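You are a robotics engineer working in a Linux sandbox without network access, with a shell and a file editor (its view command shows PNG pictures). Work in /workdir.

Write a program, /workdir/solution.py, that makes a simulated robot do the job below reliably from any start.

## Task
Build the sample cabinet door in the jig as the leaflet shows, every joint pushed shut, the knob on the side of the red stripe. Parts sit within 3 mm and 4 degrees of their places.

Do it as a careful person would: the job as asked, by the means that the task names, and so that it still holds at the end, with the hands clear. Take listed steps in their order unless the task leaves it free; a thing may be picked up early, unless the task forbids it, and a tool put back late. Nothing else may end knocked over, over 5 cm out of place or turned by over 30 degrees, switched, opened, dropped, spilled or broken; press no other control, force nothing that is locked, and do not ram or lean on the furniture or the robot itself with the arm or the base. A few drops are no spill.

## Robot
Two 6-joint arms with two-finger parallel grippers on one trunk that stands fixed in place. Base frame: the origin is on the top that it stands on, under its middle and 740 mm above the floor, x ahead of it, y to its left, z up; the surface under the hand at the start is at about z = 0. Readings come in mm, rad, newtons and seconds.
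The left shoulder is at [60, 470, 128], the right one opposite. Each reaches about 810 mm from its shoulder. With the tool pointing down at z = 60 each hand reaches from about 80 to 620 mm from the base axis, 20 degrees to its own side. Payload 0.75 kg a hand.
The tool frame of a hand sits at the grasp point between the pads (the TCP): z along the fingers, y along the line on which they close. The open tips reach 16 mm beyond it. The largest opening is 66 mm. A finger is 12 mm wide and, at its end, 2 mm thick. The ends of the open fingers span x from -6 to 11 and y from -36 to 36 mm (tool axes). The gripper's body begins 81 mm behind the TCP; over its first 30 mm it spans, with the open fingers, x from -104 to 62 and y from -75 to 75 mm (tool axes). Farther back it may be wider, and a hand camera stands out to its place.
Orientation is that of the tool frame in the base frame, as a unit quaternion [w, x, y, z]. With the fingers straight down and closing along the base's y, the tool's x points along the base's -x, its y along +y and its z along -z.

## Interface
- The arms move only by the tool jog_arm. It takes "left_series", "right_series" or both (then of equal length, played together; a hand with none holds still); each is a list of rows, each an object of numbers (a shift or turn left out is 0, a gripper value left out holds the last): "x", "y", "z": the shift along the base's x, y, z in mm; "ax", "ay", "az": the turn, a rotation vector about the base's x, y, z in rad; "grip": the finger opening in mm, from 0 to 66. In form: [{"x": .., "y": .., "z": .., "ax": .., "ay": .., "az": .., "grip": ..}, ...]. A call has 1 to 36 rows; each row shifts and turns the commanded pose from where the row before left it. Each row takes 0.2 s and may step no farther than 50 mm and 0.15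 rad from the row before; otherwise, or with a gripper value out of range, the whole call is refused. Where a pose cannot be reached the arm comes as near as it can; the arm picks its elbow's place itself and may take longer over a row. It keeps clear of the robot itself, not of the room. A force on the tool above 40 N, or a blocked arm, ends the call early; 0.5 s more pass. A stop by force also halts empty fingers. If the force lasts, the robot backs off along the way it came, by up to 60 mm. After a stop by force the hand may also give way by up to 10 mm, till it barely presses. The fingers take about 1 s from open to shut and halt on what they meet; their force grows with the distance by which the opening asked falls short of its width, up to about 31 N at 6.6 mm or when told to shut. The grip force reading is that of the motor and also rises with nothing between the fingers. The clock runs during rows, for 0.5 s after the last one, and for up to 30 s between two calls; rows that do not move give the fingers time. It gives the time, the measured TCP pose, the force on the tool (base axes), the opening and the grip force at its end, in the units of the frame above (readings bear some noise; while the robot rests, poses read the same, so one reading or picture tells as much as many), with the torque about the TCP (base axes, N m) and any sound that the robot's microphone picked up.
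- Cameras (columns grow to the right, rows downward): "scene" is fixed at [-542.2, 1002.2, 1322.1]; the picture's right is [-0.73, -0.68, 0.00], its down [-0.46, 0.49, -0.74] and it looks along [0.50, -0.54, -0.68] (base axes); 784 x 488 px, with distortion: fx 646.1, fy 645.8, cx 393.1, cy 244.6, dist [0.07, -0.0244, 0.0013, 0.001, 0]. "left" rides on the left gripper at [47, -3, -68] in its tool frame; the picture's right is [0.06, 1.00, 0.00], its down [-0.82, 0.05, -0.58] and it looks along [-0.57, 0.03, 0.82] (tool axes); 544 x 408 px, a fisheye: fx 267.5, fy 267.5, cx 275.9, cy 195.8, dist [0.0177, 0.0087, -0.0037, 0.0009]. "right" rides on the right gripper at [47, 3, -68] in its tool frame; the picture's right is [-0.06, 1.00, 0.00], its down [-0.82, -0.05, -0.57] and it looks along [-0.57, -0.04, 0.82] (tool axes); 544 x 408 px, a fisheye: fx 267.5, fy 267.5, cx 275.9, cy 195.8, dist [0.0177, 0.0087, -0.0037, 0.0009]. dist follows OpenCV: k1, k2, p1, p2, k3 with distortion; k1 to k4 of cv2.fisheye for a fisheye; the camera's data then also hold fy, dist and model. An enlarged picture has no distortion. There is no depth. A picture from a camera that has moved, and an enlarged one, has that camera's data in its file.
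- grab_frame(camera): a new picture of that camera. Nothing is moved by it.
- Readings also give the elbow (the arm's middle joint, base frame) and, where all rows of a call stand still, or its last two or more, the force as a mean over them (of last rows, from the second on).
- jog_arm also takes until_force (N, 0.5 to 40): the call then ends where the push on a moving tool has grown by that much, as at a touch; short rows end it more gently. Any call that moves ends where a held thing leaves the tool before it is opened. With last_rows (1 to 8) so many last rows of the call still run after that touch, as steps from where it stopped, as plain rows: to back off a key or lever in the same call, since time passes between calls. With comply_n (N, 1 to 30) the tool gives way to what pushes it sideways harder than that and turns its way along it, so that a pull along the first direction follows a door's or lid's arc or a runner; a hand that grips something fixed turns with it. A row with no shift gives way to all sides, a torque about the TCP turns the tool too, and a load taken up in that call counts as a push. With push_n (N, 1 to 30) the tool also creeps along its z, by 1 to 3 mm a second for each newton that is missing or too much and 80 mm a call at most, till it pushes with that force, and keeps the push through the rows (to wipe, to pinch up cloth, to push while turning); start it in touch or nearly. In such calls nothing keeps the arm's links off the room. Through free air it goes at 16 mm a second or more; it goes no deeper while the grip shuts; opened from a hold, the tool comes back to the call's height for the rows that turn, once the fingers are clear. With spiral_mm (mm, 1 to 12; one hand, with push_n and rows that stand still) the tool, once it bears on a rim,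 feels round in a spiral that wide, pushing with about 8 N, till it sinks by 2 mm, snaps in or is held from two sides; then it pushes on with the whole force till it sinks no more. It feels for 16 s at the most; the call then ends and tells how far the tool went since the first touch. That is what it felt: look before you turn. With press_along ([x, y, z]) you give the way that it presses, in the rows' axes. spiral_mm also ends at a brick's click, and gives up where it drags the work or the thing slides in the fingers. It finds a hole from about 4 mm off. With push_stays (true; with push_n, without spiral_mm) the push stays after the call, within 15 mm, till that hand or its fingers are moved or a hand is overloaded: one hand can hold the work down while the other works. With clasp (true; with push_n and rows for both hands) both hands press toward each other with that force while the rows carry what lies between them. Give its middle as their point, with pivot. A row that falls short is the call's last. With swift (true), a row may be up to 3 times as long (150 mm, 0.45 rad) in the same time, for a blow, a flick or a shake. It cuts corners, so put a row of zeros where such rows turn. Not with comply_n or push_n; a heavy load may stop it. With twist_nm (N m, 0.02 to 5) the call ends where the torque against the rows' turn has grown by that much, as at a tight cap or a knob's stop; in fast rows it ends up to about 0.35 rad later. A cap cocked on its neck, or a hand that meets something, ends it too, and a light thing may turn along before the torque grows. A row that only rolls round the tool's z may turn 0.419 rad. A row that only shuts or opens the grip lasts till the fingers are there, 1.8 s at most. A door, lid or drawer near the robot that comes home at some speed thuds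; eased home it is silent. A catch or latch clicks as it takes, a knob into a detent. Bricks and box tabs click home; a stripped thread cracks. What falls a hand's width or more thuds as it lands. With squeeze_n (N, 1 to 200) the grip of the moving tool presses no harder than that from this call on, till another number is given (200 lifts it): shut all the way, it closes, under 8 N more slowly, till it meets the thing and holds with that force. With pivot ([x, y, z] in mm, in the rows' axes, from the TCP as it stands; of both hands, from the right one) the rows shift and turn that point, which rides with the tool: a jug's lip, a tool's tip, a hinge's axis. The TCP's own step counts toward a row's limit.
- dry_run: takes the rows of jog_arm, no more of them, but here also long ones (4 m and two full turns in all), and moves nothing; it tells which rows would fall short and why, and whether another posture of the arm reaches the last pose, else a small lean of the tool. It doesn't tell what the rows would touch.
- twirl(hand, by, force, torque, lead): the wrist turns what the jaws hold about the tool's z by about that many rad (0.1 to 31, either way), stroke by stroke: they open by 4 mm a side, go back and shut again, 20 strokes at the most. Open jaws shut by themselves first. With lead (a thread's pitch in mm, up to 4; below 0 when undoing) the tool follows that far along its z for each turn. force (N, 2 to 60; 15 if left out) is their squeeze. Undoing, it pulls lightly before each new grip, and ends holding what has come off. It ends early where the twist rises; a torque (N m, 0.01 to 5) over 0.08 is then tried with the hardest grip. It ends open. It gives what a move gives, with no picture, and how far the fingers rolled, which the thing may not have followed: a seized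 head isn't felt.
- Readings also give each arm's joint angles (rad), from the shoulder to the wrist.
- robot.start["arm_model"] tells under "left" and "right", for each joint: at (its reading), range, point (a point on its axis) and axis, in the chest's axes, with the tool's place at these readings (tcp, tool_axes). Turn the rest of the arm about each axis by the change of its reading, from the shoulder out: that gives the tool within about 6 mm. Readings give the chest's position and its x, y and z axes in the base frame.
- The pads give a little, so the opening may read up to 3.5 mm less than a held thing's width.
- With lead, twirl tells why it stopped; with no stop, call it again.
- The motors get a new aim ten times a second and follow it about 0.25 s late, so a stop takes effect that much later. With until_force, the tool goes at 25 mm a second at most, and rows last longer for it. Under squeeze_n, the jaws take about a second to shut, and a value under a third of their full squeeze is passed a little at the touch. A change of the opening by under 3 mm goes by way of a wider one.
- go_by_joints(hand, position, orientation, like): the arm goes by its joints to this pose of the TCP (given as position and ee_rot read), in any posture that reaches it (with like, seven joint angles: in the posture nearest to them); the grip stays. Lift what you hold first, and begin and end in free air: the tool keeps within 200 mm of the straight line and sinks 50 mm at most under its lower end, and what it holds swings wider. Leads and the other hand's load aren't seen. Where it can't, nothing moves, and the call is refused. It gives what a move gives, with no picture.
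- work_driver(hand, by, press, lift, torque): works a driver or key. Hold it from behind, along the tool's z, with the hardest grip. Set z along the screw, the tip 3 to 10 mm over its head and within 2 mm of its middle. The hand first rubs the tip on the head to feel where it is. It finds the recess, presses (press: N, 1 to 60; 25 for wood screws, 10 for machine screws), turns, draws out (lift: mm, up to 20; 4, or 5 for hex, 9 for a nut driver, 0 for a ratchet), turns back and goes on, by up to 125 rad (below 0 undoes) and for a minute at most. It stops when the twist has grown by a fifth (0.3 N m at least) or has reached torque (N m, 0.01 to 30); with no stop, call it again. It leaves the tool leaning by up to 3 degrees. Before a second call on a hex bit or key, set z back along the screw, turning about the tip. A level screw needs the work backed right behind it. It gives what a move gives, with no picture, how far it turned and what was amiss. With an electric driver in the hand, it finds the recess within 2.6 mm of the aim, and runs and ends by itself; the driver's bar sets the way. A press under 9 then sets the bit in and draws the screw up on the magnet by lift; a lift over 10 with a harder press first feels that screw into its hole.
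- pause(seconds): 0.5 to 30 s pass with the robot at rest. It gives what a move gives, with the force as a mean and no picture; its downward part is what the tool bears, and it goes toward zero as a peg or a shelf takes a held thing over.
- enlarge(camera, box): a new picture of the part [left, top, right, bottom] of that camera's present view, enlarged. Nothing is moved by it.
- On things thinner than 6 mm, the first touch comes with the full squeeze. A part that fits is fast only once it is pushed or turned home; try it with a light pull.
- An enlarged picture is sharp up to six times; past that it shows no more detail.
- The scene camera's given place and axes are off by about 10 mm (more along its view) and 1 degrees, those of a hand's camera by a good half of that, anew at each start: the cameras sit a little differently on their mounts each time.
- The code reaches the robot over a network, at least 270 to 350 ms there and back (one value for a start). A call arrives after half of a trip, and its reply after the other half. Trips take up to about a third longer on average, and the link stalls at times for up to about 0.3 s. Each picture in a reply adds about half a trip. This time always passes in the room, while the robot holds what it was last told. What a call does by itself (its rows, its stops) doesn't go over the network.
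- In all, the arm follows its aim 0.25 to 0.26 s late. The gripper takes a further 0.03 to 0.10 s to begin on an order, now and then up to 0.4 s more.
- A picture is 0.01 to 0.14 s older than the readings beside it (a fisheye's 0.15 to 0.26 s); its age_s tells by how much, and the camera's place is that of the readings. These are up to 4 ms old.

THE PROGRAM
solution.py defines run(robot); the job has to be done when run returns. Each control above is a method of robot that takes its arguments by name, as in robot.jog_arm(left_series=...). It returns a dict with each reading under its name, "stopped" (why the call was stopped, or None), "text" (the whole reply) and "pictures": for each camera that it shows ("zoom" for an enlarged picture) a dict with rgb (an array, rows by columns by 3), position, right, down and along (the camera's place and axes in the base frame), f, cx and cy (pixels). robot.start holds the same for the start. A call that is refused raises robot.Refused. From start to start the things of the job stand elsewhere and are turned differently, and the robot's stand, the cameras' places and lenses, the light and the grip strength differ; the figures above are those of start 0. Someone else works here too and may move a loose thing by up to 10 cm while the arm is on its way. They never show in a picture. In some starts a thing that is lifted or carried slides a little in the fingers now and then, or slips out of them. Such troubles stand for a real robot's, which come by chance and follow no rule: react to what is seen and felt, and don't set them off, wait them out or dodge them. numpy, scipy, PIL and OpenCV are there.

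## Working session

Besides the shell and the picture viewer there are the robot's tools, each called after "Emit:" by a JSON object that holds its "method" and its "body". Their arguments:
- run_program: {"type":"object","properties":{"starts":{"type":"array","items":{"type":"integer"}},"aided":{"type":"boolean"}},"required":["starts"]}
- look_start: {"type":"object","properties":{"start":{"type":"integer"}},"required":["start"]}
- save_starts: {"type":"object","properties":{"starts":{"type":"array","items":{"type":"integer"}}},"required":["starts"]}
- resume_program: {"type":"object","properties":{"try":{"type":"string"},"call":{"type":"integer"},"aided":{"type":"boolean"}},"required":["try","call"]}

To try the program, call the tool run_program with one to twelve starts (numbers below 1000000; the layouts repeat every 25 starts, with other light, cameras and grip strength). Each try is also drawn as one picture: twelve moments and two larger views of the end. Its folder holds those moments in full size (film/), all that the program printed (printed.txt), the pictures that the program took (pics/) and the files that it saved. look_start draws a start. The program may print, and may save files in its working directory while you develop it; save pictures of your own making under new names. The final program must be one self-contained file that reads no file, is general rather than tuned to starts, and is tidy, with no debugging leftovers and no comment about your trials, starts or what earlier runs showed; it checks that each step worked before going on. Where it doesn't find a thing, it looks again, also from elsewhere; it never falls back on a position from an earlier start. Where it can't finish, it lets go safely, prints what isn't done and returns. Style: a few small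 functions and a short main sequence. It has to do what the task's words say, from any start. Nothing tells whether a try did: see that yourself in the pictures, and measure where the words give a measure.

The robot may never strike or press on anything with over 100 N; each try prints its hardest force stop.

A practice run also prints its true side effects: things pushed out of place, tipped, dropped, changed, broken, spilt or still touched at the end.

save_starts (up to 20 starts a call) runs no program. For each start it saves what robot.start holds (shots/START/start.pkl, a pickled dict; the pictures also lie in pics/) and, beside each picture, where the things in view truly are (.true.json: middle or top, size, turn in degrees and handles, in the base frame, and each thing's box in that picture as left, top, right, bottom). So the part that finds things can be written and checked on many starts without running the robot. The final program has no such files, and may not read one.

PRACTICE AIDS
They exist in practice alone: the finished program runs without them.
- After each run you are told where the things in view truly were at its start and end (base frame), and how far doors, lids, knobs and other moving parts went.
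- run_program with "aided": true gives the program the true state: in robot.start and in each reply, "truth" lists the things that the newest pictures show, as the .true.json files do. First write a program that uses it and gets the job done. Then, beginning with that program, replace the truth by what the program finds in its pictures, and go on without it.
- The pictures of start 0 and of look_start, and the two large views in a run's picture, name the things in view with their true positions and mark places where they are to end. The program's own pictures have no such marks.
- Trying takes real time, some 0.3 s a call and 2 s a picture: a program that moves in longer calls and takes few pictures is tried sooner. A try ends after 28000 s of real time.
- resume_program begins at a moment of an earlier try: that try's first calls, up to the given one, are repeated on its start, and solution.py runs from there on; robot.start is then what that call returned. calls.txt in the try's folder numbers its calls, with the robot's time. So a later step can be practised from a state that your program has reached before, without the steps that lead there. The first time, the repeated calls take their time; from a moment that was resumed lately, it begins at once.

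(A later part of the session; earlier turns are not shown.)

```bash
cd /workdir && cat src/h_cell.py src/i_survey.py src/j_plan.py
```

```text
# ---------------------------------------------------------------- moving and looking

HOME = {"left": np.array([-0.3, -0.6, 1.7, 0, 1.5, 0]), "right": np.array([0.3, -0.6, 1.7, 0, 1.5, 0])}
EASY = 0.15     # rad that the joints keep from their limits where there is a choice
ABOVE_FINGERS = turn(X, -0.36)


def bearing(azimuth, elevation):
    return (turn(Z, azimuth) @ turn(Y, -elevation))[..., :3, X]


def lens_pixels(lens, local):
    """Where points in a hand camera's axes lie in its whole picture."""
    aside = norm(local[..., :2], axis=-1, keepdims=True) + 1e-9
    return [lens["cx"], lens["cy"]] + lens["f"] * np.arctan2(aside, local[..., 2:]) * local[..., :2] / aside


def blocked(balls, eye, points):
    """Whether a ball lies between the eye and each point."""
    ways, middles = points - eye, balls[:, :3] - eye
    shares = np.clip(ways @ middles.T / (ways * ways).sum(1, keepdims=True), 0, 1)
    return (norm(shares[..., None] * ways[:, None] - middles, axis=2) < balls[:, 3]).any(1)


class Cell:
    """The two arms, and what is known to stand on the table."""

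    def __init__(self, robot):
        self.robot = robot
        self.arms = left, right = [Arm(robot, side) for side in SIDES]
        left.other, right.other = right, left
        self.unseen = Body("unseen", UNSEEN, shift(y=800))
        self.bodies = []                # all things known
        self.door, self.loose = [], []  # the jig and the parts in it, and the other parts
        self.slots = []                 # poses of the panels in their holder
        self.explored = False
        self.whim = np.zeros((3, 3))    # a bias among orientations, so that a step that keeps failing is varied

    def supposing(self, bodies):
        """The same cell with these things on the table instead."""
        cell = copy.copy(self)
        cell.bodies = bodies
        return cell

    def free(self):
        return [arm for arm in self.arms if not arm.load]

    def holder(self):
        return next((arm for arm in self.arms if arm.load), None)

    def others(self, part):
        return [body for body in self.bodies if body is not part]

    def bias(self, poses):
        return abs((self.whim * poses[..., :3, :3]).sum((-1, -2)) + self.whim.sum())

    def gaps(self, arm, q, opening=None, ignored=(), alone=False):
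        """Least gap between an arm, with its load, and all else, for each row of joint angles."""
        planes = np.vstack([b.planes for b in [ROOM, self.unseen] + self.bodies
                            if b is not arm.load and b not in ignored])
        other, gaps = STAND_BALLS[:1] if alone else arm.other.balls(), []
        for some in np.array_split(q, 1 + len(q) // 60):
            balls, own = arm.balls(some, opening), np.inf
            if arm.load and arm.load not in ignored:
                load = arm.load_balls(some)
                balls, own = np.concatenate([balls, load], 1), gap_to_balls(load, arm.links(some))
            gaps.append(np.minimum.reduce(np.broadcast_arrays(
                own, gap_to_solids(balls, planes), gap_to_balls(balls, other),
                gap_to_balls(balls[:, len(UPPER_ARM_BALLS):], KEEP_OUT))))
        return np.concatenate(gaps)

    def exits(self, arm, q):
        """Joint angles from which q is reached from above or along the fingers."""
        T = arm.tool(q)
        exits = arm.solve(np.array([shift(z=up) @ T @ shift(z=-back) for up in (0, 50, 110) for back in (0, 50)]))
        return exits[(joint_margin(exits) > 0) | (np.arange(len(exits)) == 0)]

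    def route(self, arm, goal):
        """Waypoints of a free way to joint angles `goal`, or None."""
        ends = np.array([arm.q, goal])
        (at_start, at_goal), exits = self.gaps(arm, ends), [self.exits(arm, q) for q in ends]
        for stray in np.linspace(0, 1, 400):
            out, back = (options[RANDOM.integers(len(options)) * (stray > 0)] for options in exits)
            vias = [out, back] + stray * RANDOM.normal([0, -0.6, 0, 0, 0, 0], 0.8, (2, 6))
            way = [arm.q, out, *np.clip(vias, JOINT_LOW + EASY, JOINT_HIGH - EASY)[:2 * (stray > 0.06)], back, goal]
            path = np.vstack([np.linspace(a, b, 2 + int(abs(b - a).max() / 0.04)) for a, b in zip(way, way[1:])])
            need = np.minimum(32 - 12 * stray, np.minimum(at_start - 2 + 40 * abs(path - arm.q).max(1),
                                                          at_goal - 2 + 40 * abs(path - goal).max(1)))
            if (joint_margin(path).min() > min(joint_margin(ends).min(), 0.06) - 0.01
                    and all((self.gaps(arm, path[k::4]) > need[k::4]).all() for k in (1, 3, 0, 2))):
                return [b for a, b in zip(way, way[1:]) if abs(b - a).max() > 1e-3]
        return None

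    def go(self, arm, goal, way=None):
        """Take an arm to joint angles, round whatever is in the way."""
        way = way or self.route(arm, goal)
        if way is None:
            raise Failed("no free way for the %s arm" % arm.side)
        if way:
            arm.sweep(way)

    def home(self, arm):
        if abs(arm.q - HOME[arm.side]).max() > 0.1:
            self.go(arm, HOME[arm.side])

    def picture(self, arm, box):
        return View(arm, self.robot.enlarge(camera=arm.side, box=[int(b) for b in box])["pictures"]["zoom"])

    def snap(self, arm, points, rim=14):
        """A picture, from where the arm stands, enlarged to these points."""
        size = np.array(arm.lens["rgb"].shape[1::-1])
        pixels = np.clip(lens_pixels(arm.lens, carry(inv(arm.tool() @ arm.eye), points)), 0, size)
        side = np.clip(np.ptp(pixels, axis=0).max() + 2 * rim, 96, size.min()) // 1
        corner = np.clip((pixels.min(0) + pixels.max(0) - side) / 2, 0, size - side) // 1
        return self.picture(arm, np.r_[corner, corner + side])

    def viewpoints(self, arm, points, way, distance, roll=None, tried=()):
        """Joint angles from which the arm's camera sees the points, best first, and their costs.

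        `way` is the direction, from the points, in which the camera had best stand, away from the views `tried`.
        """
        azimuth, elevation, reach = grid(np.arange(0, 2 * PI, PI / 12), np.radians([12, 24, 36, 48, 60, 72, 84]),
                                         distance * np.array([0.8, 1, 1.3, 1.7, 2.3]))
        places = shift(*points.mean(0)) @ turn(Z, azimuth) @ turn(Y, PI / 2 - elevation) @ shift(z=reach)
        solids = np.vstack([b.planes for b in [ROOM] + self.bodies])
        others = np.vstack([arm.other.balls(), STAND_BALLS])
        covered = np.array([hidden(solids, eye, points) | blocked(others, eye, points) for eye in places[:, :3, 3]])
        cameras = places[:, None] @ turn(X, PI) @ turn(Z, np.arange(0, 2 * PI, PI / 8)) @ ABOVE_FINGERS
        q = arm.solve(cameras @ inv(arm.eye))
        place, spin = np.nonzero(joint_margin(q) > EASY)
        q, local = q[place, spin], carry(inv(cameras[place, spin]), points)
        column, row = np.moveaxis(lens_pixels(arm.lens, local), -1, 0)
        missed = covered[place] | (row < 8) | (row > 400) | (abs(column - 272) > np.where(row < 150, 200, row / 3))
        ways = bearing(azimuth, elevation)[place]
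        cost = np.arccos(np.clip(ways @ unit(way), -1, 1)) + abs(reach / distance - 1)[place] + 3 * missed.mean(1)
        cost += 0.04 * abs(q - arm.q).sum(1) if roll is None else 0.2 * abs(q[:, 5] - roll)
        for view in tried:
            cost += 10 * np.maximum(ways @ unit(view.pose[:3, 3] - points.mean(0)) - 0.8, 0)
        for some in np.array_split(np.argsort(cost), 1 + len(cost) // 100):
            for k in some[self.gaps(arm, q[some]) > 35]:
                yield q[k], cost[k]

    def face(self, arms, points, way, distance, **wishes):
        """Bring the camera of the best suited of these arms to see the points. Returns that arm."""
        offers = [(cost, q, arm) for arm in arms
                  for q, cost in itertools.islice(self.viewpoints(arm, points, way, distance, **wishes), 4)]
        for _, q, arm in sorted(offers, key=lambda offer: offer[0]):
            way = self.route(arm, q)
            if way is not None:
                self.go(arm, q, way)
                return arm
        raise Failed("no place to look from")

    def look(self, points, way, distance, rim=14, tried=()):
        """A picture of the points, by a free hand."""
        return self.snap(self.face(self.free(), points, way, distance, tried=tried), points, rim)


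# ---------------------------------------------------------------- getting to know the table

# Where each camera looks first: x, y, azimuth and elevation in degrees, distance, roll of the wrist.
SURVEY = {
    "left": [(310, 40, 100, 60, 420, 1.5), (310, 60, 160, 60, 380, -1.3), (310, 60, 50, 60, 380, 0),
             (450, 200, 150, 70, 400, 2.5), (450, 480, 170, 70, 400, 0), (220, 560, 0, 80, 380, -2.5),
             (100, 230, 30, 75, 380, -1), (130, 50, 60, 70, 400, 0.5)],
    "right": [(310, 20, -100, 60, 420, -1.5), (310, 0, -150, 60, 380, 1.3), (310, 0, -60, 60, 380, 0),
              (430, -150, -150, 70, 400, -2.5), (330, -330, 180, 70, 400, 0), (330, -300, 90, 72, 420, -1),
              (280, -370, -60, 72, 400, 1), (150, -150, -45, 70, 400, 2.5)]}
MIDDLE, EVERYWHERE = (310, 100), 800    # of the work place
WIDE, FINGER_BOX = (95, 0, 455, 360), (130, 40, 420, 330)
FLIPS = [np.eye(4), turn(Z, PI), turn(X, PI), turn(Y, PI)]
STOCK = {STILE: ("stile", 2), RAIL: ("rail", 3), PANEL: ("panel", 2)}
REAL = 0.47     # least agreement of a body that is really there
GROOVED = {STILE: (PLAIN_STILE, Z), RAIL: (END_RAIL, X)}    # each kind with one groove, and the axis of its side
NARROW_FACES = FLIPS[0], FLIPS[3]                           # the flips that bring each narrow face to that side


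def find_eye(cell, arm):
    """Measure how the camera sits behind the fingers."""
    views, pairs = [], []
    for opening in (20, OPEN):
        arm.grip(opening)
        views.append(cell.picture(arm, FINGER_BOX))
        views[-1].pose, views[-1].depth = arm.eye, views[-1].past_fingers
        pairs += [(views[-1], Body("finger", f.shape, inv(arm.tool()) @ f.pose)) for f in arm.fingers()]
    if agreement(fit(pairs, [Slack(views, arm.eye, [7, 7, 15], 0.008)], attempts=24)) > REAL:
        arm.eye = views[0].pose


def survey(cell):
    """Wide pictures of the whole table from both hands."""
    views = []
    for arm in cell.arms:
        cell.home(arm)
    for arm in cell.arms:
        for x, y, azimuth, elevation, distance, roll in SURVEY[arm.side]:
            way = bearing(*np.radians([azimuth, elevation]))
            cell.face([arm], np.array([[x, y, 20.0]]), way, distance, roll=roll)
            if arm.eye is arm.mount:
                find_eye(cell, arm)
            views.append(cell.picture(arm, WIDE))
        cell.home(arm)
    return views


def search(cell, name, shape, views, near=MIDDLE, radius=EVERYWHERE, guesses=()):
    """Find one more body in the views, adding looks from elsewhere till it shows clearly."""
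    for attempt in range(6):
        body, share = find(shape, views, cell.bodies, near, radius * (1 + attempt))
        for pose in guesses:
            if all(norm((pose - known.pose)[:3, 3]) > 15 for known in cell.bodies):
                again = Body(name, shape, pose)
                again_share = refit(again, views, cell.bodies, 3, 0.03)
                if again_share > share:
                    body, share = again, again_share
        note("   search", name, round(share, 2), body.pose[:3, 3].round())
        if share > REAL:
            body.name = name
            cell.bodies.append(body)
            return body
        spot = body.pose[:3, 3] if attempt % 2 == 0 else [*near + RANDOM.normal(0, radius / 4, 2), 20]
        for azimuth in RANDOM.uniform(0, PI) + np.array([0, 2.2]):
            views.append(cell.picture(cell.face(cell.free(), np.array([spot]), bearing(azimuth, 1.2), 340), WIDE))
    raise Failed("a %s is not to be seen" % name)


def find_parts(cell, views, kinds, guesses=()):
    """Find anew the parts of these kinds that are not in the door. `guesses` are bodies that they may be."""
    old = [part for part in cell.loose if KINDS[part.shape] in kinds]
    cell.bodies, cell.loose = ([body for body in bodies if body not in old] for bodies in (cell.bodies, cell.loose))
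    for kind in kinds:
        name, count = STOCK[kind]
        poses = [part.pose for part in [*old, *guesses] if KINDS[part.shape] is kind] + cell.slots * (kind is PANEL)
        for _ in range(count - sum(KINDS[part.shape] is kind for part in cell.door[1:])):
            cell.loose.append(search(cell, name, kind, views, guesses=poses))


def side_look(cell, body, points, side, rise):
    """A close picture of some points of a body, from a side given in its axes."""
    way = body.pose[:3, :3] @ side
    view = cell.look(carry(body.pose, points), unit(way + rise * UP), 220)
    share = agreement(fit([(view, body)], [Slack([view], body.pose, 2, 0.008)], cell.bodies))
    note("   side", body.name, round(share, 2))
    return view


def face_stripe(cell, jig, views):
    """Turn the jig's frame so that the red stripe is on its -y side."""
    for side in (1, -1, 1, -1):
        if abs(redness(jig, 1, views, cell.bodies) - redness(jig, -1, views, cell.bodies)) > 0.25:
            break
        views = views + [side_look(cell, jig, box(90, [26 * side], [26]), [0, side, 0], RANDOM.uniform(0.8, 1.6))]
    jig.pose = jig.pose @ FLIPS[int(redness(jig, 1, views, cell.bodies) > redness(jig, -1, views, cell.bodies))]


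def groove_sign(cell, part, flip):
    """Between -1 and 1: how much better one narrow face of a part fits a close picture with a groove than without."""
    kind, pose, scores = KINDS[part.shape], part.pose @ flip, []
    shape, axis = GROOVED[kind]
    if pose[Z, axis] < -0.7:
        return 0.0
    side = np.eye(3)[axis]
    view = cell.look(carry(pose, 20 * side + box(60, 9.5, 60) * (1 - side)), pose[:3, axis] + 0.8 * UP, 220)
    for body in (Body(part.name, shape, pose), Body(part.name, kind, pose)):
        moved = copy.copy(view)
        scores.append(evidence(fit([(moved, body)], [Slack([moved], pose, 3, 0.01)], cell.others(part), 4)))
    note("   groove", part.name, np.round(scores))
    return np.clip((scores[0] - scores[1]) / 12, -1, 1)


def stile_signs(cell, stile):
    """For each way in which a stile's frame may be flipped: the signs of a knob, and of a groove on top."""
    views = [side_look(cell, stile, box((105 * end, 150 * end), 30, 20), [end, 0, 0], 6) for end in (1, -1)]
    knobs = [Body("knob", KNOB, stile.pose @ flip) for flip in FLIPS]
    knobs = [0.35 if knob.pose[Z, Y] > 0.7 else refit(knob, views, cell.bodies, 1, 0) for knob in knobs]
    return knobs, np.repeat([groove_sign(cell, stile, flip) for flip in NARROW_FACES], 2)


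def settle(cell, rail, views):
    """A rail that touches nothing else can only lie flat on the table."""
    others = cell.others(rail)
    if rail.gap(others) > 3:
        lay_flat(rail)
        refit(rail, views, others, [3, 3, 1], [0, 0, 0.02])


def face_groove(rail, signs):
    """Turn a rail's frame so that its clearer groove is in front, and keep the signs of its front and back."""
    rail.pose = rail.pose @ NARROW_FACES[np.argmax(signs)]
    rail.back, rail.front = sorted(signs)


def name_rails(cell):
    """The middle rail is the one whose back, too, shows a groove."""
    rails = [part for part in cell.loose if KINDS[part.shape] is RAIL]
    for rail in rails:
        middle = rail is max(rails, key=lambda r: r.back) and all(part.shape is not MIDDLE_RAIL for part in cell.door)
        rail.name, rail.shape = ("middle rail", MIDDLE_RAIL) if middle else ("end rail", END_RAIL)


def name_parts(cell, views):
    """Tell which stile and which rail is which, and turn their frames as their grooves and the knob lie."""
    stiles, rails = ([part for part in cell.loose if part.shape is kind] for kind in (STILE, RAIL))
    signs = [stile_signs(cell, stile) for stile in stiles]
    note("stiles", np.round(signs, 2).tolist())
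    for k, (stile, (knobs, grooves)) in enumerate(zip(stiles, signs)):
        if k == np.argmax([max(knobs) for knobs, _ in signs]):
            stile.name, stile.shape, flip = "knob stile", KNOB_STILE, np.argmax(knobs - grooves / 8)
        else:
            stile.name, stile.shape, flip = "plain stile", PLAIN_STILE, np.argmax(grooves)
        stile.pose = stile.pose @ FLIPS[flip]
    for rail in rails:
        settle(cell, rail, views)
        face_groove(rail, [groove_sign(cell, rail, flip) for flip in NARROW_FACES])
    name_rails(cell)


def explore(cell):
    """Calibrate the arms and find everything on the table."""
    cell.bodies, cell.loose = [], []
    views = survey(cell)
    cell.bodies.append(find_leaflet(calibrate(cell.arms, views), views))
    jig = search(cell, "jig", JIG, views)
    cell.door = [jig]
    find_parts(cell, views, [STILE, RAIL])
    x, y = jig.pose[:2, 3]
    search(cell, "rail holder", RAIL_HOLDER, views, (x, y + 290), 160)
    holder = search(cell, "panel holder", FULL_HOLDER, views, (x, y - 290), 220)
    polish(cell.arms, views, cell.bodies[1:])
    holder.shape, cell.slots = PANEL_HOLDER, [holder.pose @ shift(0, y, 71.5) for y in SLOTS]
    panels = [Body("panel", PANEL, pose) for pose in cell.slots]
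    cell.bodies, cell.loose = cell.bodies + panels, cell.loose + panels
    cell.unseen.pose = shift(y=y - 470)
    face_stripe(cell, jig, views)
    name_parts(cell, views)
    cell.explored = True


# ---------------------------------------------------------------- choosing grips

# A place for a part: its pose there, and the heights above that at which others first meet it, and guide it.
Joint = namedtuple("Joint", "pose entry guide")
SPARE = 10                  # how much wider than a part the fingers open round it
NEAR, FAR = 10, 55          # distances of the fingertips from a part at which the hand looks at it
HOVER, LIFT, HIGH = 20, 70, 170
TIGHT, NEVER = 10.0, 1000.0     # costs of a grip for which there is hardly room, and none
ACROSS = {X: turn(Z, PI / 2), Y: np.eye(4), Z: turn(X, PI / 2)}
# For each kind of part: its axis along which the fingers close, the width, and the spots to grip.
GRIPS = {
    STILE: [(Y, 19, box([-50, -25, 0, 25, 50], [0], [-10.5, 10.5])), (Z, 40, box([-40, 0, 40], [0], [0]))],
    RAIL: [(Y, 19, box([0], [0], [-46, -15, 15, 46])), (X, 40, box([0], [0], [-50, -25, 0, 25, 50])),
           (X, 24, box([0], [0], 70))],
    PANEL: [(Y, 6, box([-30, 0, 30], [0], [-48, 0, 48]))]}


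@functools.cache
def catalogue(shape):
    """The tool's poses in a part, and the widths, of all grips that leave the part room in the hand."""
    poses, widths = [], []
    for axis, width, spots in GRIPS[KINDS[shape]]:
        spot, angle, roll = grid(range(len(spots)), np.arange(0, 2 * PI, PI / 12), (0, PI))
        G = shift(*spots[spot].T) @ ACROSS[axis] @ turn(Y, angle) @ turn(Z, roll) @ shift(*-CONTACT)
        G = G[gap_to_solids(carry_balls(G, hand_balls(width + SPARE)), shape.planes) > 3.5]
        poses, widths = poses + list(G), widths + [width] * len(G)
    return np.array(poses), np.array(widths)


def backed(shape, grasps, gap):
    """Grips drawn back along the fingers till their tips are this far from the part."""
    depths = np.arange(0, 120, 2.0)
    inside = distance(shape.planes, carry(grasps, [4.6, 0, 16] - depths[:, None] * UP)) < 3.5
    return grasps @ shift(z=-gap - (inside * depths).max(-1))


def lever(grasps):
    """Where grips touch a part, seen from its middle."""
    return carry(grasps, CONTACT[None])[..., 0, :]


@functools.cache
def meeting_poses(count):
    """Poses in the air between the arms in which a part might change hands."""
    poses = shift(*RANDOM.uniform([200, -110, 280], [400, 110, 430], (count, 3)).T)
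    poses[:, :3, :3] = Rotation.from_quat(RANDOM.normal(size=(count, 4))).as_matrix()
    return poses


def exchange_costs(side, held, offered):
    """Cost of passing a part from each grip `held` on this side to each grip `offered` to the other hand."""
    reach, hands = [], []
    for hand, (grasps, widths) in zip(sorted(SIDES, key=lambda s: s != side), (held, offered)):
        reach.append(np.float32([joint_margin(inverse(hand, meeting_poses(700) @ G)) > 0.25 for G in grasps]))
        hands.append(np.float32([carry_balls(G, hand_balls(w + SPARE)) for G, w in zip(grasps, widths)]))
    gaps = np.array([gap_to_balls(hands[1], balls) for balls in hands[0]])
    chances = reach[0] @ reach[1].T
    costs = 2 + np.maximum(0, 20 - gaps) / 8 + 3 / (chances + 1) + norm(lever(offered[0]), axis=1) / 100
    return np.where((gaps > 7) & (chances > 1), costs, NEVER)


@functools.cache
def exchange_table(shape):
    return exchange_costs("left", catalogue(shape), catalogue(shape))


def visit_costs(cell, arm, part, pose, lift, grasps, widths):
    """Cost of having the hand at each grip of a part at this pose, coming or going with or without it."""
    T = pose @ grasps
    q = arm.solve(np.array([T, T @ shift(z=-25), pose @ backed(part.shape, grasps, FAR), shift(z=lift) @ T]))
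    margin, costs = joint_margin(q).min(0), np.full(len(T), NEVER)
    for width in set(widths):
        k = np.flatnonzero((margin > -0.05) & (widths == width) & (T[:, Z, Z] < -0.45))
        if len(k):
            openings = (width + SPARE, width + SPARE, OPEN, width)
            gap = np.min([cell.gaps(arm, a[k], opening, [part], True) + slack
                          for a, opening, slack in zip(q, openings, (0, -2, -12, -12))], 0)
            costs[k] = (np.interp(gap, [-2.6, -2.5, 0, 0.5, 2, 8, 30], [NEVER, 4 * TIGHT, TIGHT, 2, 1, 0.3, 0])
                        + np.interp(margin[k], [-0.05, 0, 0.04, 0.15, 0.6], [3 * TIGHT, TIGHT, 1.5, 0.4, 0]))
    return costs + cell.bias(T)


def pick_costs(cell, arm, part, pose):
    """Cost of lifting a part from this pose with each grip."""
    grasps, widths = catalogue(part.shape)
    upright = -(pose @ grasps)[:, Z, Z]
    sideways = norm(np.cross(lever(grasps), pose[Z, :3]), axis=1)
    return visit_costs(cell, arm, part, pose, LIFT, grasps, widths) + 2 * (1 - upright) + sideways / 50


def place_costs(cell, arm, part, joint, grasps, widths):
    """Cost of putting a part into its joint with each grip."""
    upright = -(joint.pose @ grasps)[:, Z, Z]
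    sideways = norm(np.cross(lever(grasps), joint.pose[Z, :3]), axis=1)
    return (visit_costs(cell, arm, part, joint.pose, joint.entry + 2 * HOVER, grasps, widths)
            + 6 * (1 - upright) + sideways / 12)


def costs_to_go(cell, part, joints):
    """For each arm and grip, the least cost of getting the part into one of the joints from there."""
    left, right = cell.arms
    final = {arm: np.min([place_costs(cell, arm, part, joint, *catalogue(part.shape)) for joint in joints], 0)
             for arm in cell.arms}
    table, costs = {left: exchange_table(part.shape), right: exchange_table(part.shape).T}, final
    for _ in range(2):
        costs = {arm: np.minimum(final[arm], (table[arm] + costs[arm.other]).min(1)) for arm in cell.arms}
    return costs


def best_pick(cell, part, joints):
    """The cost, the arm and the grip's number of the easiest way to get a part into one of the joints."""
    togo = costs_to_go(cell, part, joints)
    costs = np.array([pick_costs(cell, arm, part, part.pose) + togo[arm] for arm in cell.arms])
    side, k = np.unravel_index(costs.argmin(), costs.shape)
    return costs.min(), cell.arms[side], k


def lift_cost(cell, part, pose):
    return min(pick_costs(cell, arm, part, pose).min() for arm in cell.arms)


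def liftable(cell, part):
    return lift_cost(cell, part, part.pose) < NEVER


def meeting(cell, giver, grasp):
    """The best pose of the giver's part for the other hand to take it with this grip, or None."""
    taker, poses = giver.other, meeting_poses(6000)
    q = np.array([arm.solve(poses @ G) for arm, grip in ((giver, giver.grasp), (taker, grasp))
                  for G in (grip, backed(giver.load.shape, grip, FAR))])
    ease = np.minimum(joint_margin(q).min(0), 0.4)
    travel = abs(q[0] - giver.q).sum(1) + abs(q[3] - taker.q).sum(1)
    for k in np.argsort(0.02 * travel - ease + cell.bias(poses) / 10 + (ease < 0.1))[:min(60, (ease > 0.1).sum())]:
        gaps = [cell.gaps(giver, q[:2, k]).min(), cell.gaps(taker, q[2:, k], OPEN, [giver.load], True).min(),
                gap_to_balls(giver.links(q[:2, k]), taker.balls(q[2:, k])).min(),
                gap_to_balls(giver.balls(q[:2, k]), taker.links(q[2:, k])).min(),
                gap_to_balls(taker.links(q[2:, k]), giver.load_balls(q[0, k])).min()]
        if min(gaps) > 25:
            return poses[k]
    return None
```

```bash
cd /workdir && cat src/k_skills.py src/l_main.py; cat dev/harn.py dev/p8.py dev/sum.py dev/names.py
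```

```text
# ---------------------------------------------------------------- gripping and carrying

def note(*words):
    print(*words)


IN_HAND = np.array([1, 0, 1, 0, 1, 0])     # the ways in which a part can slide and turn between the pads
CLEAR, PINNED = 0.5, 0.42                   # least agreements of a part that is clearly seen


def in_hand(arm, mm, rad):
    """The slack of the held part between the fingers."""
    return Slack([arm.load], arm.tool() @ shift(*CONTACT), 0.7 + mm * IN_HAND[:3], 0.012 + rad * IN_HAND[3:])


def square_up(arm):
    """Take the held part to lie flat and midway between the pads."""
    axis = np.rint(arm.grasp[:3, Y])
    arm.grasp = stepped(arm.grasp, np.r_[-axis * (axis @ arm.grasp[:3, 3]), np.cross(arm.grasp[:3, Y], axis)])
    arm.load.pose = arm.tool() @ inv(arm.grasp)


def locate(cell, part, pairs, slacks, freedoms, least=CLEAR):
    """Fit a part with more and more freedom till its edges clearly agree. Returns all marks, or None."""
    before = part.pose
    for freedom in freedoms:
        found = fit(pairs, slacks + [freedom], cell.bodies, 2 + int(freedom.sigma.max()))
        own = [marks for marks in found if marks.body is part]
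        note("    fit", sys._getframe(1).f_code.co_name, part.name, round(agreement(own), 2), round(pinned(own), 2), rel(before, part))
        if agreement(own) > least and pinned(own) > PINNED:
            for arm in cell.arms:
                if arm.load is part:
                    arm.hold(part)
            return found
        part.pose = before
    return None


def sight(cell, arm, part, mm, rad):
    """Measure a part that the hand is nearing with its camera."""
    scales = (1,) if arm.other.load is part else (1, 3)
    freedoms = [Slack([part], shift(*part.pose[:3, 3]), mm * scale, rad * scale) for scale in scales]
    if not locate(cell, part, [(cell.snap(arm, part.corners, 25), part)], [], freedoms):
        raise Failed("the %s is not where it was" % part.name)


def find_in_hand(cell, arm):
    """Measure with the other hand's camera how the part lies in the fingers."""
    part, toward, views = arm.load, unit(shoulder(arm.other.side) + 500 * UP - arm.tool()[:3, 3]), []
    way = arm.tool()[:3, Y] * np.sign(arm.tool()[:3, Y] @ toward)
    square_up(arm)
    for _ in range(4):
        views.append(cell.look(part.corners, way + 0.5 * toward, 280, 40, views))
        freedoms = [in_hand(arm, mm, mm / 80) for mm in (3, 15, 45)]
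        if locate(cell, part, [(views[-1], part)], [Slack(views[-1:], part.pose, 2.5, 0.008)], freedoms, CLEAR + 0.05):
            return square_up(arm)
    raise Failed("the %s is not to be seen in the hand" % part.name)


def close_on(cell, arm, part, grasp, width):
    """Approach a part, steering by the hand's camera, and grip it."""
    cell.go(arm, arm.solve(part.pose @ backed(part.shape, grasp, FAR)))
    sight(cell, arm, part, 3, 0.025)
    arm.reach(part.pose @ backed(part.shape, grasp, NEAR))
    sight(cell, arm, part, 1.5, 0.015)
    arm.width = width
    arm.grip(width + SPARE)
    arm.reach(part.pose @ backed(part.shape, grasp, NEAR))
    if arm.glide(part.pose @ grasp @ shift(z=-1), (part.pose @ grasp)[:3, Z]) > 4:
        raise Failed("the fingers were held back at the %s" % part.name)
    arm.ease()
    miss = step_between(np.eye(4), inv(part.pose @ grasp) @ arm.tool())
    arm.hold(part)
    arm.grip(0)
    note("  grip", arm.side, width, arm.opening, miss.round(2), lever(grasp).round(), grasp[:3, Z].round(2))
    if not width - 4 < arm.opening < width + 1.5:
        arm.load = None
        raise Failed("the fingers did not meet the %s" % part.name)
    square_up(arm)


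def let_go(arm, spare=SPARE):
    """Open the hand and draw it back."""
    part, arm.load = arm.load, None
    arm.grip(arm.width + spare)
    arm.slide(arm.tool() @ inv(arm.grasp) @ backed(part.shape, arm.grasp, FAR), 10)
    arm.grip(OPEN)


def draw_off(cell, arm, way, length):
    """Move the hand away in a straight line, for as much of this length as is free."""
    lengths = np.arange(0, length + 1, 10)
    poses = shift(*np.outer(way, lengths)) @ arm.tool()
    q = arm.solve(poses)
    gaps = cell.gaps(arm, q, ignored=[arm.load])
    free = (joint_margin(q) > np.where(lengths > LIFT, 0.05, -0.08)) & (gaps > min(gaps[0] - 4, 10))
    arm.slide(poses[np.cumprod(free[1:]).sum()], 10)


def pick(cell, part, joints):
    """Lift a part with the hand and grip that lead most easily to one of the joints."""
    cost, arm, k = best_pick(cell, part, joints)
    if cost >= NEVER:
        raise Failed("there is no room to grip the %s" % part.name)
    cell.home(arm.other)
    close_on(cell, arm, part, *[a[k] for a in catalogue(part.shape)])
    draw_off(cell, arm, UP, HIGH)
    before = Body(part.name, part.shape, part.pose)
    seen = locate(cell, part, [(cell.snap(arm, part.corners, 25), part)], [], [in_hand(arm, 1, 0.01)])
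    if not seen or strayed(before, part) > 5:
        find_in_hand(cell, arm)
    square_up(arm)
    return arm


def strayed(before, after):
    return norm(after.corners - before.corners, axis=1).max()


def hand_over(cell, giver, costs):
    """Pass the part to the other hand, with the grip that costs least."""
    part, taker = giver.load, giver.other
    grasps, widths = catalogue(part.shape)
    cell.home(taker)
    for k in np.argsort(costs)[:min(20, (costs < NEVER).sum())]:
        pose = meeting(cell, giver, grasps[k])
        if pose is not None:
            cell.go(giver, giver.solve(pose @ giver.grasp))
            find_in_hand(cell, giver)
            if gap_to_balls(carry_balls(giver.grasp, hand_balls(giver.width + SPARE)),
                            carry_balls(grasps[k], hand_balls(widths[k] + SPARE))) < 4:
                return giver
            close_on(cell, taker, part, grasps[k], widths[k])
            let_go(giver)
            cell.home(giver)
            return taker
    raise Failed("the %s cannot change hands" % part.name)


def bring(cell, arm, joints):
    """Bring the held part over one of the joints, in a hand that can put it in. Returns that arm and joint."""
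    part = arm.load
    togo = costs_to_go(cell, part, joints)
    for passes in range(6):
        held = arm.grasp[None], np.array([arm.width])
        costs = [place_costs(cell, arm, part, joint, *held)[0] for joint in joints]
        passing = exchange_costs(arm.side, held, catalogue(part.shape))[0] + togo[arm.other]
        note("  costs", round(min(costs), 1), round(passing.min(), 1))
        if min(costs) < min(NEVER, passing.min() + 0.5 + passes ** 3):
            joint = joints[np.argmin(costs)]
            cell.home(arm.other)
            cell.go(arm, arm.solve(shift(z=joint.entry + 2 * HOVER) @ joint.pose @ arm.grasp))
            return arm, joint
        arm = hand_over(cell, arm, passing)
    raise Failed("no grip suits the %s" % part.name)


def inspect(cell, arm):
    """Turn each narrow face of the held rail to the other hand's camera, and name the rails anew."""
    rail, poses, signs = arm.load, meeting_poses(6000), []
    for flip in NARROW_FACES:
        q = arm.solve(poses @ arm.grasp)
        facing = (poses @ flip)[:, :3, X] @ [0, -SIDES[arm.side], 1] * (joint_margin(q) > EASY)
        q = q[np.argsort(-facing)[:40]]
        cell.home(arm.other)
        cell.go(arm, q[np.argmin(abs(q - arm.q).sum(1) + NEVER * (cell.gaps(arm, q) < 35))])
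        signs.append(groove_sign(cell, rail, flip))
    face_groove(rail, signs)
    arm.hold(rail)
    name_rails(cell)


# ---------------------------------------------------------------- closing joints

def door_views(cell, observer, points):
    """Pictures of these points and of the whole door from two sides, as a list for each side."""
    whole, groups = np.vstack([body.corners for body in cell.door] + [points]), []
    ways = bearing(SIDES[observer.side] * np.array([1.05, 2.6]), 0.5)
    for way in sorted(ways, key=lambda way: -way @ (observer.tool()[:3, 3] - points.mean(0))):
        cell.face([observer], points, way, 280)
        groups.append([cell.snap(observer, points), cell.snap(observer, whole)])
    return groups


def measure(cell, observer, part):
    """Measure a part at its joint against the door. Returns how far it was from where it was thought to be."""
    holder, points = observer.other, np.vstack([part.corners, part.corners - 45 * UP])
    points = points[points[:, Z] < points[:, Z].min() + 180]
    groups, pivot = door_views(cell, observer, points), shift(*points.mean(0))
    slacks, views = [Slack(group, pivot, 1.5, 0.005) for group in groups], sum(groups, [])
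    if holder.load is part:
        views.append(cell.snap(holder, points))
        slacks.append(Slack([views[-1], part], pivot, 2, 0.008))
        freedoms, least = [in_hand(holder, mm, mm / 80) for mm in (2, 6, 15)], CLEAR
    else:
        freedoms, least = [Slack([part], part.pose, [1.5, 1, 2.5], 0.015)], 0.33
    before = Body(part.name, part.shape, part.pose)
    found = locate(cell, part, list(itertools.product(views, cell.door + [part])), slacks, freedoms, least)
    if not found:
        raise Failed("the %s is not where it should be" % part.name)
    note("  door", np.round([agreement([m for m in found if m.body is b]) for b in cell.door], 2))
    for body in cell.door:
        if body.shape is not PANEL and evidence([marks for marks in found if marks.body is body]) < -2:
            raise Failed("the %s has left its place" % body.name)
    return strayed(before, part)


def line_up(cell, arm, joint):
    """Hold the part over its joint, till measuring it changes little."""
    for clearance in (2 * HOVER, HOVER, HOVER, HOVER):
        arm.reach(shift(z=joint.entry + clearance) @ joint.pose @ arm.grasp)
        if measure(cell, arm.other, arm.load) < 2.5 and clearance == HOVER:
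            break


def tip_in(arm, joint):
    """Lay a stile into the jig: one end first, along to the end block, then the other end."""
    def tilted(x, z, tilt):
        return joint.pose @ shift(x + 150, 0, z - 20) @ turn(Y, tilt) @ shift(-150, 0, 20) @ arm.grasp

    arm.reach(tilted(-5, 28, 0.04))
    arm.glide(tilted(-5, 7, 0.04), -UP, blind=12)
    poses = [tilted(-5, 7, 0.04), tilted(4, 7, 0.04), tilted(4, 1, 0), tilted(0, -6, 0)]
    path = arm.solve(np.vstack([poses[:1]] + [between(a, b, 6) for a, b in zip(poses, poses[1:])]))
    arm.drive(arm.leading(path[0], path[1:]))


def lower(arm, joint, offset):
    """Lower the part into its joint, set off a little in the joint's axes. Returns the height left."""
    part, pose = arm.load, joint.pose @ shift(*offset)
    if part.shape is PLAIN_STILE:
        tip_in(arm, joint)
    else:
        foot = part.shape.corners[:, Z].min() * joint.pose[Z, :3]
        arm.glide(shift(z=-6) @ pose @ arm.grasp, -UP, carry(inv(arm.grasp), foot), joint.guide + 9)
    note("  lowered", rel(joint.pose, part), force(arm))
    return (part.pose - joint.pose)[Z, 3]


def insert(cell, arm, joint):
    """Put the held part into its joint and push it home."""
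    for offset in ((0, 0), (0, 0), (1.5, 0), (-1.5, 0), (0, 1.2), (0, -1.2)):
        line_up(cell, arm, joint)
        if lower(arm, joint, offset) < 5:
            arm.press(6 if arm.load.shape is PANEL else 15)
            arm.ease()
            note("  pressed", rel(joint.pose, arm.load), force(arm))
            let_go(arm, 2 * SPARE)
            return
        arm.ease()
        arm.slide(shift(z=joint.entry + 2 * HOVER - (arm.load.pose - joint.pose)[Z, 3]) @ arm.tool(), 4)
    raise Failed("the %s does not go into its joint" % arm.load.name)


def seated(cell, observer, part, joint):
    """Whether this hand's camera shows the part to sit in its joint."""
    cell.home(observer.other)
    part.pose = joint.pose
    try:
        return measure(cell, observer, part) < 5
    except Failed:
        return False


def fit_part(cell, arm, joints):
    """Bring the held part to one of the joints, close the joint and check it."""
    part = arm.load
    arm, joint = bring(cell, arm, joints)
    checkpoint(part.name, cell, arm, joint)
    insert(cell, arm, joint)
    part.pose = joint.pose
    if not any(seated(cell, observer, part, joint) for observer in (arm, arm.other)):
        raise Failed("the %s does not sit in its place" % part.name)
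    part.pose = joint.pose
    cell.loose.remove(part)
    cell.door.append(part)
    cell.whim = np.zeros((3, 3))


# ---------------------------------------------------------------- the leaflet's steps

# In the leaflet's order: a part, its pose in the jig, the flips that leave it the same, and its joint's heights.
Place = namedtuple("Place", "name shape pose flips heights")
PLACES = [
    Place("plain stile", PLAIN_STILE, shift(z=32), FLIPS[:2], (20, 20)),
    *[Place("end rail", END_RAIL, end @ shift(-130, 0, 112), FLIPS[::2], (16, 16)) for end in FLIPS[:2]],
    Place("middle rail", MIDDLE_RAIL, shift(z=112), FLIPS, (16, 16)),
    *[Place("panel", PANEL, shift(x, 0, 112), FLIPS, (142.5, 126.5)) for x in (-65, 65)],
    Place("knob stile", KNOB_STILE, shift(z=192), FLIPS[:1], (16, 16))]
PATIENCE = 15       # mishaps


def open_places(cell):
    return [place for place in PLACES
            if all(norm((cell.door[0].pose @ place.pose - part.pose)[:3, 3]) > 10 for part in cell.door)]


def ghosts(cell, places):
    """Stand-ins for the parts that will fill these places."""
    return [Body(place.name, place.shape, cell.door[0].pose @ place.pose) for place in places]


def next_joints(cell):
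    """The joints for the leaflet's next step."""
    places = open_places(cell)
    return [Joint(cell.door[0].pose @ place.pose @ flip, *place.heights)
            for place in places if place.shape is places[0].shape for flip in place.flips]


def when_needed(cell, part):
    """The cell as it will be when this part's turn has come at the latest, without the other loose parts."""
    places = open_places(cell)
    turn_number = max(k for k, place in enumerate(places) if place.shape is part.shape)
    return cell.supposing([b for b in cell.bodies if b not in cell.loose] + ghosts(cell, places[:turn_number]))


def in_the_way(cell, part):
    """Whether a loose part lies where the door will stand, or will be shut in by it."""
    now, later = (lift_cost(state, part, part.pose) for state in (cell, when_needed(cell, part)))
    return part.gap(ghosts(cell, open_places(cell))) < 5 or later > now + TIGHT


def resting_poses(part, down, jig):
    """Poses all over the table, roughly the nearest first, with this direction of the part's as far down as may be."""
    rests = np.array([rest.pose @ flip for rest in RESTS[KINDS[part.shape]] for flip in FLIPS])
    rests = rests[abs(carry(rests, part.shape.corners)[..., Z].min(1)) < 0.1]
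    x, y, yaw = grid(np.arange(-240, 360, 30), np.arange(-450, 580, 30), np.arange(0, 2 * PI, PI / 6))
    poses = shift(jig[X] + x, jig[Y] + y) @ turn(Z, yaw) @ rests[np.argmin(rests[:, Z, :3] @ down + rests[:, Z, 3] / 80)]
    poses = poses[(abs(carry(poses, part.shape.corners) - jig - [50, 0, 0]) < [340, 580, 999]).all((1, 2))]
    return poses[np.argsort(norm((poses - part.pose)[:, :3, 3], axis=1) + RANDOM.uniform(0, 80, len(poses)))]


def free_spots(cell, part):
    """The nearest places on the table where a part can lie clear of everything, and be gripped again."""
    arm, later = cell.holder(), when_needed(cell, part)
    poses = resting_poses(part, arm.grasp[:3, Z] if arm else -part.pose[Z, :3], cell.door[0].pose[:3, 3])
    others = np.vstack([body.planes for body in cell.others(part) + [cell.unseen] + ghosts(cell, PLACES)])
    gaps = np.concatenate([np.minimum(gap_to_solids(balls, others), gap_to_balls(balls, KEEP_OUT) - 15)
                           for balls in np.array_split(carry_balls(poses, part.shape.balls), 30)])
    for room, effort in ((35, TIGHT / 2), (20, TIGHT / 2), (10, TIGHT)):
        spots = (Joint(pose, 20, 0) for pose in poses[gaps > room] if lift_cost(later, part, pose) < effort)
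        spots = list(itertools.islice(spots, 10))
        if spots:
            return spots
    raise Failed("there is no room to put the %s down" % part.name)


def put_aside(cell, part):
    """Lay a part down at a free spot."""
    note("put aside", part.name)
    spots = free_spots(cell, part)
    arm, spot = bring(cell, cell.holder() or pick(cell, part, spots), spots)
    arm.glide(shift(z=-5) @ spot.pose @ arm.grasp, -UP, blind=10)
    arm.ease()
    let_go(arm)
    part.pose = spot.pose


def movers(cell):
    """The loose parts that could be picked up again from the bare table."""
    return [part for part in cell.loose if part.shape is not PANEL]


def blocker(cell, parts):
    """A loose part that can be lifted, and that keeps one of these parts from being lifted."""
    for other, part in itertools.product(movers(cell), parts):
        without = cell.supposing([body for body in cell.bodies if body is not other])
        if other is not part and liftable(without, part) and liftable(cell, other):
            return other
    raise Failed("there is no room to grip the %s" % parts[0].name)


def fetch(cell, parts):
    """Pick up one of these parts, or first move one that is in the way."""
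    awkward = [part for part in movers(cell) if in_the_way(cell, part)]
    wanted = [part for part in awkward if part not in parts] or awkward or parts
    movable = [part for part in wanted if liftable(cell, part)] or [blocker(cell, wanted)]
    if movable[0] not in parts:
        return put_aside(cell, movable[0])
    joints = next_joints(cell)
    arm = pick(cell, min(movable, key=lambda part: best_pick(cell, part, joints)[0]), joints)
    if arm.load.shape is END_RAIL and min(arm.load.front, -arm.load.back) < 0.5:
        inspect(cell, arm)


def advance(cell):
    """Do the next thing: fetch the leaflet's next part, or put it in."""
    parts, arm = [part for part in cell.loose if part.shape is open_places(cell)[0].shape], cell.holder()
    if not arm:
        fetch(cell, parts)
    elif arm.load in parts:
        fit_part(cell, arm, next_joints(cell))
    else:
        put_aside(cell, arm.load)


# ---------------------------------------------------------------- after a mishap

def withdraw(cell):
    """Get both hands clear of things; a part that is held stays in one hand."""
    for arm in cell.arms:
        arm.ease()
        if arm.load and arm.other.load:
            let_go(arm)
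        elif not arm.load and (arm.opening < OPEN - 5 or cell.gaps(arm, arm.q[None])[0] < 20):
            arm.grip(max(arm.opening, arm.width) + SPARE)
            draw_off(cell, arm, -arm.tool()[:3, Z], LIFT)
            arm.grip(OPEN)
    arm = cell.holder()
    if arm and cell.supposing(cell.door).gaps(arm, arm.q[None], alone=True)[0] < 10:
        draw_off(cell, arm, UP, HIGH)


def stands(cell, part, views):
    """Whether a part of the door is still seen in its place."""
    seen = Body(part.name, part.shape, part.pose)
    return refit(seen, views, cell.others(part), 2, 0.01, 2) > REAL - 0.04 and strayed(part, seen) < 8


def take_stock(cell):
    """Find the loose parts anew, and any part that has left the door and is seen elsewhere."""
    checkpoint("stock", cell)
    views = survey(cell)
    lodged = [Body("part", part.shape, shift(z=joint.entry * share) @ joint.pose)
              for joint in next_joints(cell) for part in cell.loose for share in (0, 0.5, 1)
              if norm((joint.pose - part.pose)[:3, :3]) < 1 and norm((joint.pose - part.pose)[:2, 3]) < 50]
    find_parts(cell, views, list(STOCK), lodged)
    for part in [part for part in cell.door[1:] if not stands(cell, part, views)]:
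        elsewhere, share = find(KINDS[part.shape], views, cell.bodies, MIDDLE, EVERYWHERE)
        if share > CLEAR + 0.05:
            part.shape, part.pose = elsewhere.shape, elsewhere.pose
            cell.door.remove(part)
            cell.loose.append(part)
    name_parts(cell, views)


def recover(cell, again):
    """Look at the part in the hand or, with none there or when the trouble has come again, at everything."""
    arm = cell.holder()
    if arm and not (again and arm.load in movers(cell)):
        return find_in_hand(cell, arm)
    if arm:
        put_aside(cell, arm.load)
    take_stock(cell)


def build(cell):
    """Work till the door is whole, looking things over after each mishap."""
    troubles = []
    while True:
        try:
            if troubles:
                withdraw(cell)
            if not cell.explored:
                explore(cell)
            elif troubles:
                recover(cell, troubles[-1] in troubles[:-1])
            while open_places(cell):
                checkpoint("advance", cell)
                advance(cell)
            return
        except (Failed, cell.robot.Refused) as trouble:
            print("Trouble: %s." % trouble)
            cell.whim = RANDOM.normal(0, 0.3 * min(troubles.count(str(trouble)), 3), (3, 3))
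            troubles.append(str(trouble))
            if len(troubles) == PATIENCE:
                return


def finish(cell):
    """Put down whatever is held, and take both hands clear."""
    steps = [withdraw, lambda cell: cell.holder() and put_aside(cell, cell.holder().load)]
    for step in steps + [functools.partial(park, arm=arm) for arm in cell.arms]:
        try:
            step(cell)
        except (Failed, cell.robot.Refused) as trouble:
            print("Trouble: %s." % trouble)


def park(cell, arm):
    """Take an arm home. What it still holds is set down below it."""
    cell.home(arm)
    if arm.load:
        arm.glide(shift(z=-arm.load.corners[:, Z].min() - 5) @ arm.tool(), -UP)
        arm.ease()
        let_go(arm)
        cell.home(arm)


def main(robot):
    cell = Cell(robot)
    build(cell)
    finish(cell)
    left_out = [place.name for place in (open_places(cell) if cell.door else PLACES)]
    print("Not fitted: %s." % ", ".join(left_out) if left_out else "The door is built.")


import sys, pickle, time, traceback, builtins, resource
cv2.setNumThreads(1)
np.set_printoptions(precision=2, suppress=True, linewidth=200)
LOG, FITS, VIEWS, OUT = [], [], {}, open('out.txt', 'w', buffering=1)
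SHAPES = {v: k for k, v in list(globals().items()) if isinstance(v, Shape)}; SHAPES.update({f: 'FINGERS[%d]' % i for i, f in enumerate(FINGERS)})
def print(*a, **k): builtins.print('[%d]' % (len(LOG) - 1), *a, file=OUT)
def strip(r): return dict(r, pictures={k: dict(p, rgb=None) for k, p in (r.get('pictures') or {}).items()})
class Rec:
    def __init__(s, robot): s.r = robot; s.start = robot.start; s.Refused = robot.Refused; LOG.append(('start', {}, strip(robot.start)))
    def __getattr__(s, n):
        def f(**k):
            out = getattr(s.r, n)(**k); LOG.append((n, k, strip(out)))
            if any('out of reach' in x or 'leant' in x for x in out): print('EVENT', [x for x in out if 'out of reach' in x or 'leant' in x])
            if out.get('stopped'): print('STOP', out['stopped'])
            return out
        return f
_vi, _fit = View.__init__, fit
def vi(s, *a):
    _vi(s, *a); s.n = len(LOG) - 1; VIEWS[s.n] = dict(f=s.f, middle=s.middle, side=s.arm.side, depth=cv2.imencode('.png', np.uint16(np.maximum(s.depth, 0)))[1])
View.__init__ = vi
def fit(pairs, slacks, bodies=(), attempts=2):
    things = list(dict.fromkeys([t for p in pairs for t in p] + list(bodies))); ix = things.index; before = [t.pose for t in things]
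    r = _fit(pairs, slacks, bodies, attempts)
    if len(pairs) < 14 or len(slacks) > 1 or len(LOG) > 90: FITS.append(dict(call=len(LOG) - 1, things=[t.n if isinstance(t, View) else (t.name, SHAPES[t.shape]) for t in things], before=before, after=[t.pose for t in things],
        pairs=[(ix(v), ix(b)) for v, b in pairs], slacks=[([ix(m) for m in s.members if m in things], s.pivot, s.sigma) for s in slacks], attempts=attempts, share=agreement(r)))
    return r
def guarded(job, robot):
    try: job(Rec(robot))
    except Exception as e: print(traceback.format_exc()); builtins.print(repr(e)[:100])
    finally:
        print('END sim', [r['time_s'] for n, k, r in LOG if 'time_s' in r][-1], 'cpu', round(time.process_time()), 'MB', resource.getrusage(0).ru_maxrss // 1024, 'pics', len(VIEWS))
        pickle.dump(LOG, open('log.pkl', 'wb')); pickle.dump((VIEWS, FITS), open('fits.pkl', 'wb'))
class Pk(pickle.Pickler):
    def persistent_id(s, o):
        if isinstance(o, Shape): return ('shape', SHAPES[o])
        if isinstance(o, Rec): return ('robot', 0)
        if isinstance(o, type) and o.__name__ in globals() and o is globals()[o.__name__] and o.__module__ == __name__: return ('shape', o.__name__)
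def checkpoint(tag, *state):
    with open('ck_%d.pkl' % (len(LOG) - 1 + CALL0[0]), 'wb') as f: Pk(f).dump(state)
    print('CK', tag, len(LOG) - 1 + CALL0[0])
CALL0 = [0]
def restore(robot, run, call):
    CALL0[0] = call
    class Up(pickle.Unpickler):
        def persistent_load(s, p): return robot if p[0] == 'robot' else eval(p[1])
    return Up(open('/workdir/runs/%s/ck_%d.pkl' % (run, call), 'rb')).load()
def rel(joint_pose, part):
    return (step_between(np.eye(4), inv(joint_pose) @ part.pose) * [1, 1, 1, 57.3, 57.3, 57.3]).round(1)
def force(arm):
    r = next(l[2] for l in LOG[::-1] if arm.side + '_force' in l[2]); return np.round(r[arm.side + '_force'])
def run(robot): guarded(main, robot)
# sum.py RUN... : near misses in the logs
import sys,re,glob,numpy as np,collections
np.set_printoptions(precision=2,suppress=True,linewidth=200)
S=collections.defaultdict(list)
nums=lambda s:[float(x) for x in re.findall(r'-?\d+\.?\d*',s)]
for d in sorted(x for a in sys.argv[1:] for x in glob.glob('/workdir/runs/'+a)):
    ev=[]
    for l in open(d+'/out.txt'):
        w=l.split()
        if len(w)<2 or w[0][0]!='[': continue
        v=nums(l)[1:]
        if w[1] in('Trouble:','STOP','EVENT','put','back','DROP','Not','Traceback'): ev.append(l.strip()[:110])
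        if w[1]=='END': ev.append(' '.join(w[:6]))
        if w[1]=='fit':
            kind=[x for x in w if x in('stile','rail','panel')][0]; S[w[2]+' '+kind].append(v[:2])
            if v[0]<=.5 or v[1]<=.42: ev.append(' '.join(w[:1]+w[2:w.index(kind)+3]))
        if w[1]=='reach': S['reach'].append([v[0],np.linalg.norm(v[1:3]),abs(v[3]),np.linalg.norm(v[4:7])])
        if w[1]=='grip': S['grip miss'].append(v[2:5])
        if w[1] in('lowered','pressed'): S[w[1]].append(np.abs([v[0],v[1],v[2] if abs(v[2])<50 else 0]))
        if w[1]=='door': S['door'] += [[x] for x in v[:5]]
    print(d.split('/')[-1],' | '.join(ev))
for k in sorted(S): A=np.array(S[k]); print(k.ljust(20),len(A),*[np.percentile(a,[0,10,50,90,100]) for a in A.T])
# crude undefined/unused name check of solution.py
import ast,builtins,sys,symtable,re
src=open(sys.argv[1] if len(sys.argv)>1 else '/workdir/solution.py').read()
top=symtable.symtable(src,'s','exec'); defined={s.get_name() for s in top.get_symbols() if s.is_assigned() or s.is_imported() or s.is_namespace()}
def walk(t):
    for s in t.get_symbols():
        n=s.get_name()
        if s.is_referenced() and (s.is_global() or t is top) and n not in defined and not hasattr(builtins,n): print('undefined',n,'in',t.get_name())
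    for c in t.get_children(): walk(c)
walk(top)
for n in sorted(defined):
    if len(re.findall(r'\b%s\b'%re.escape(n),src))<2: print('unused',n)
for m in re.findall(r'^    def (\w+)',src,re.M):
    if len(re.findall(r'\b%s\b'%m,src))<2: print('unused method',m)
```

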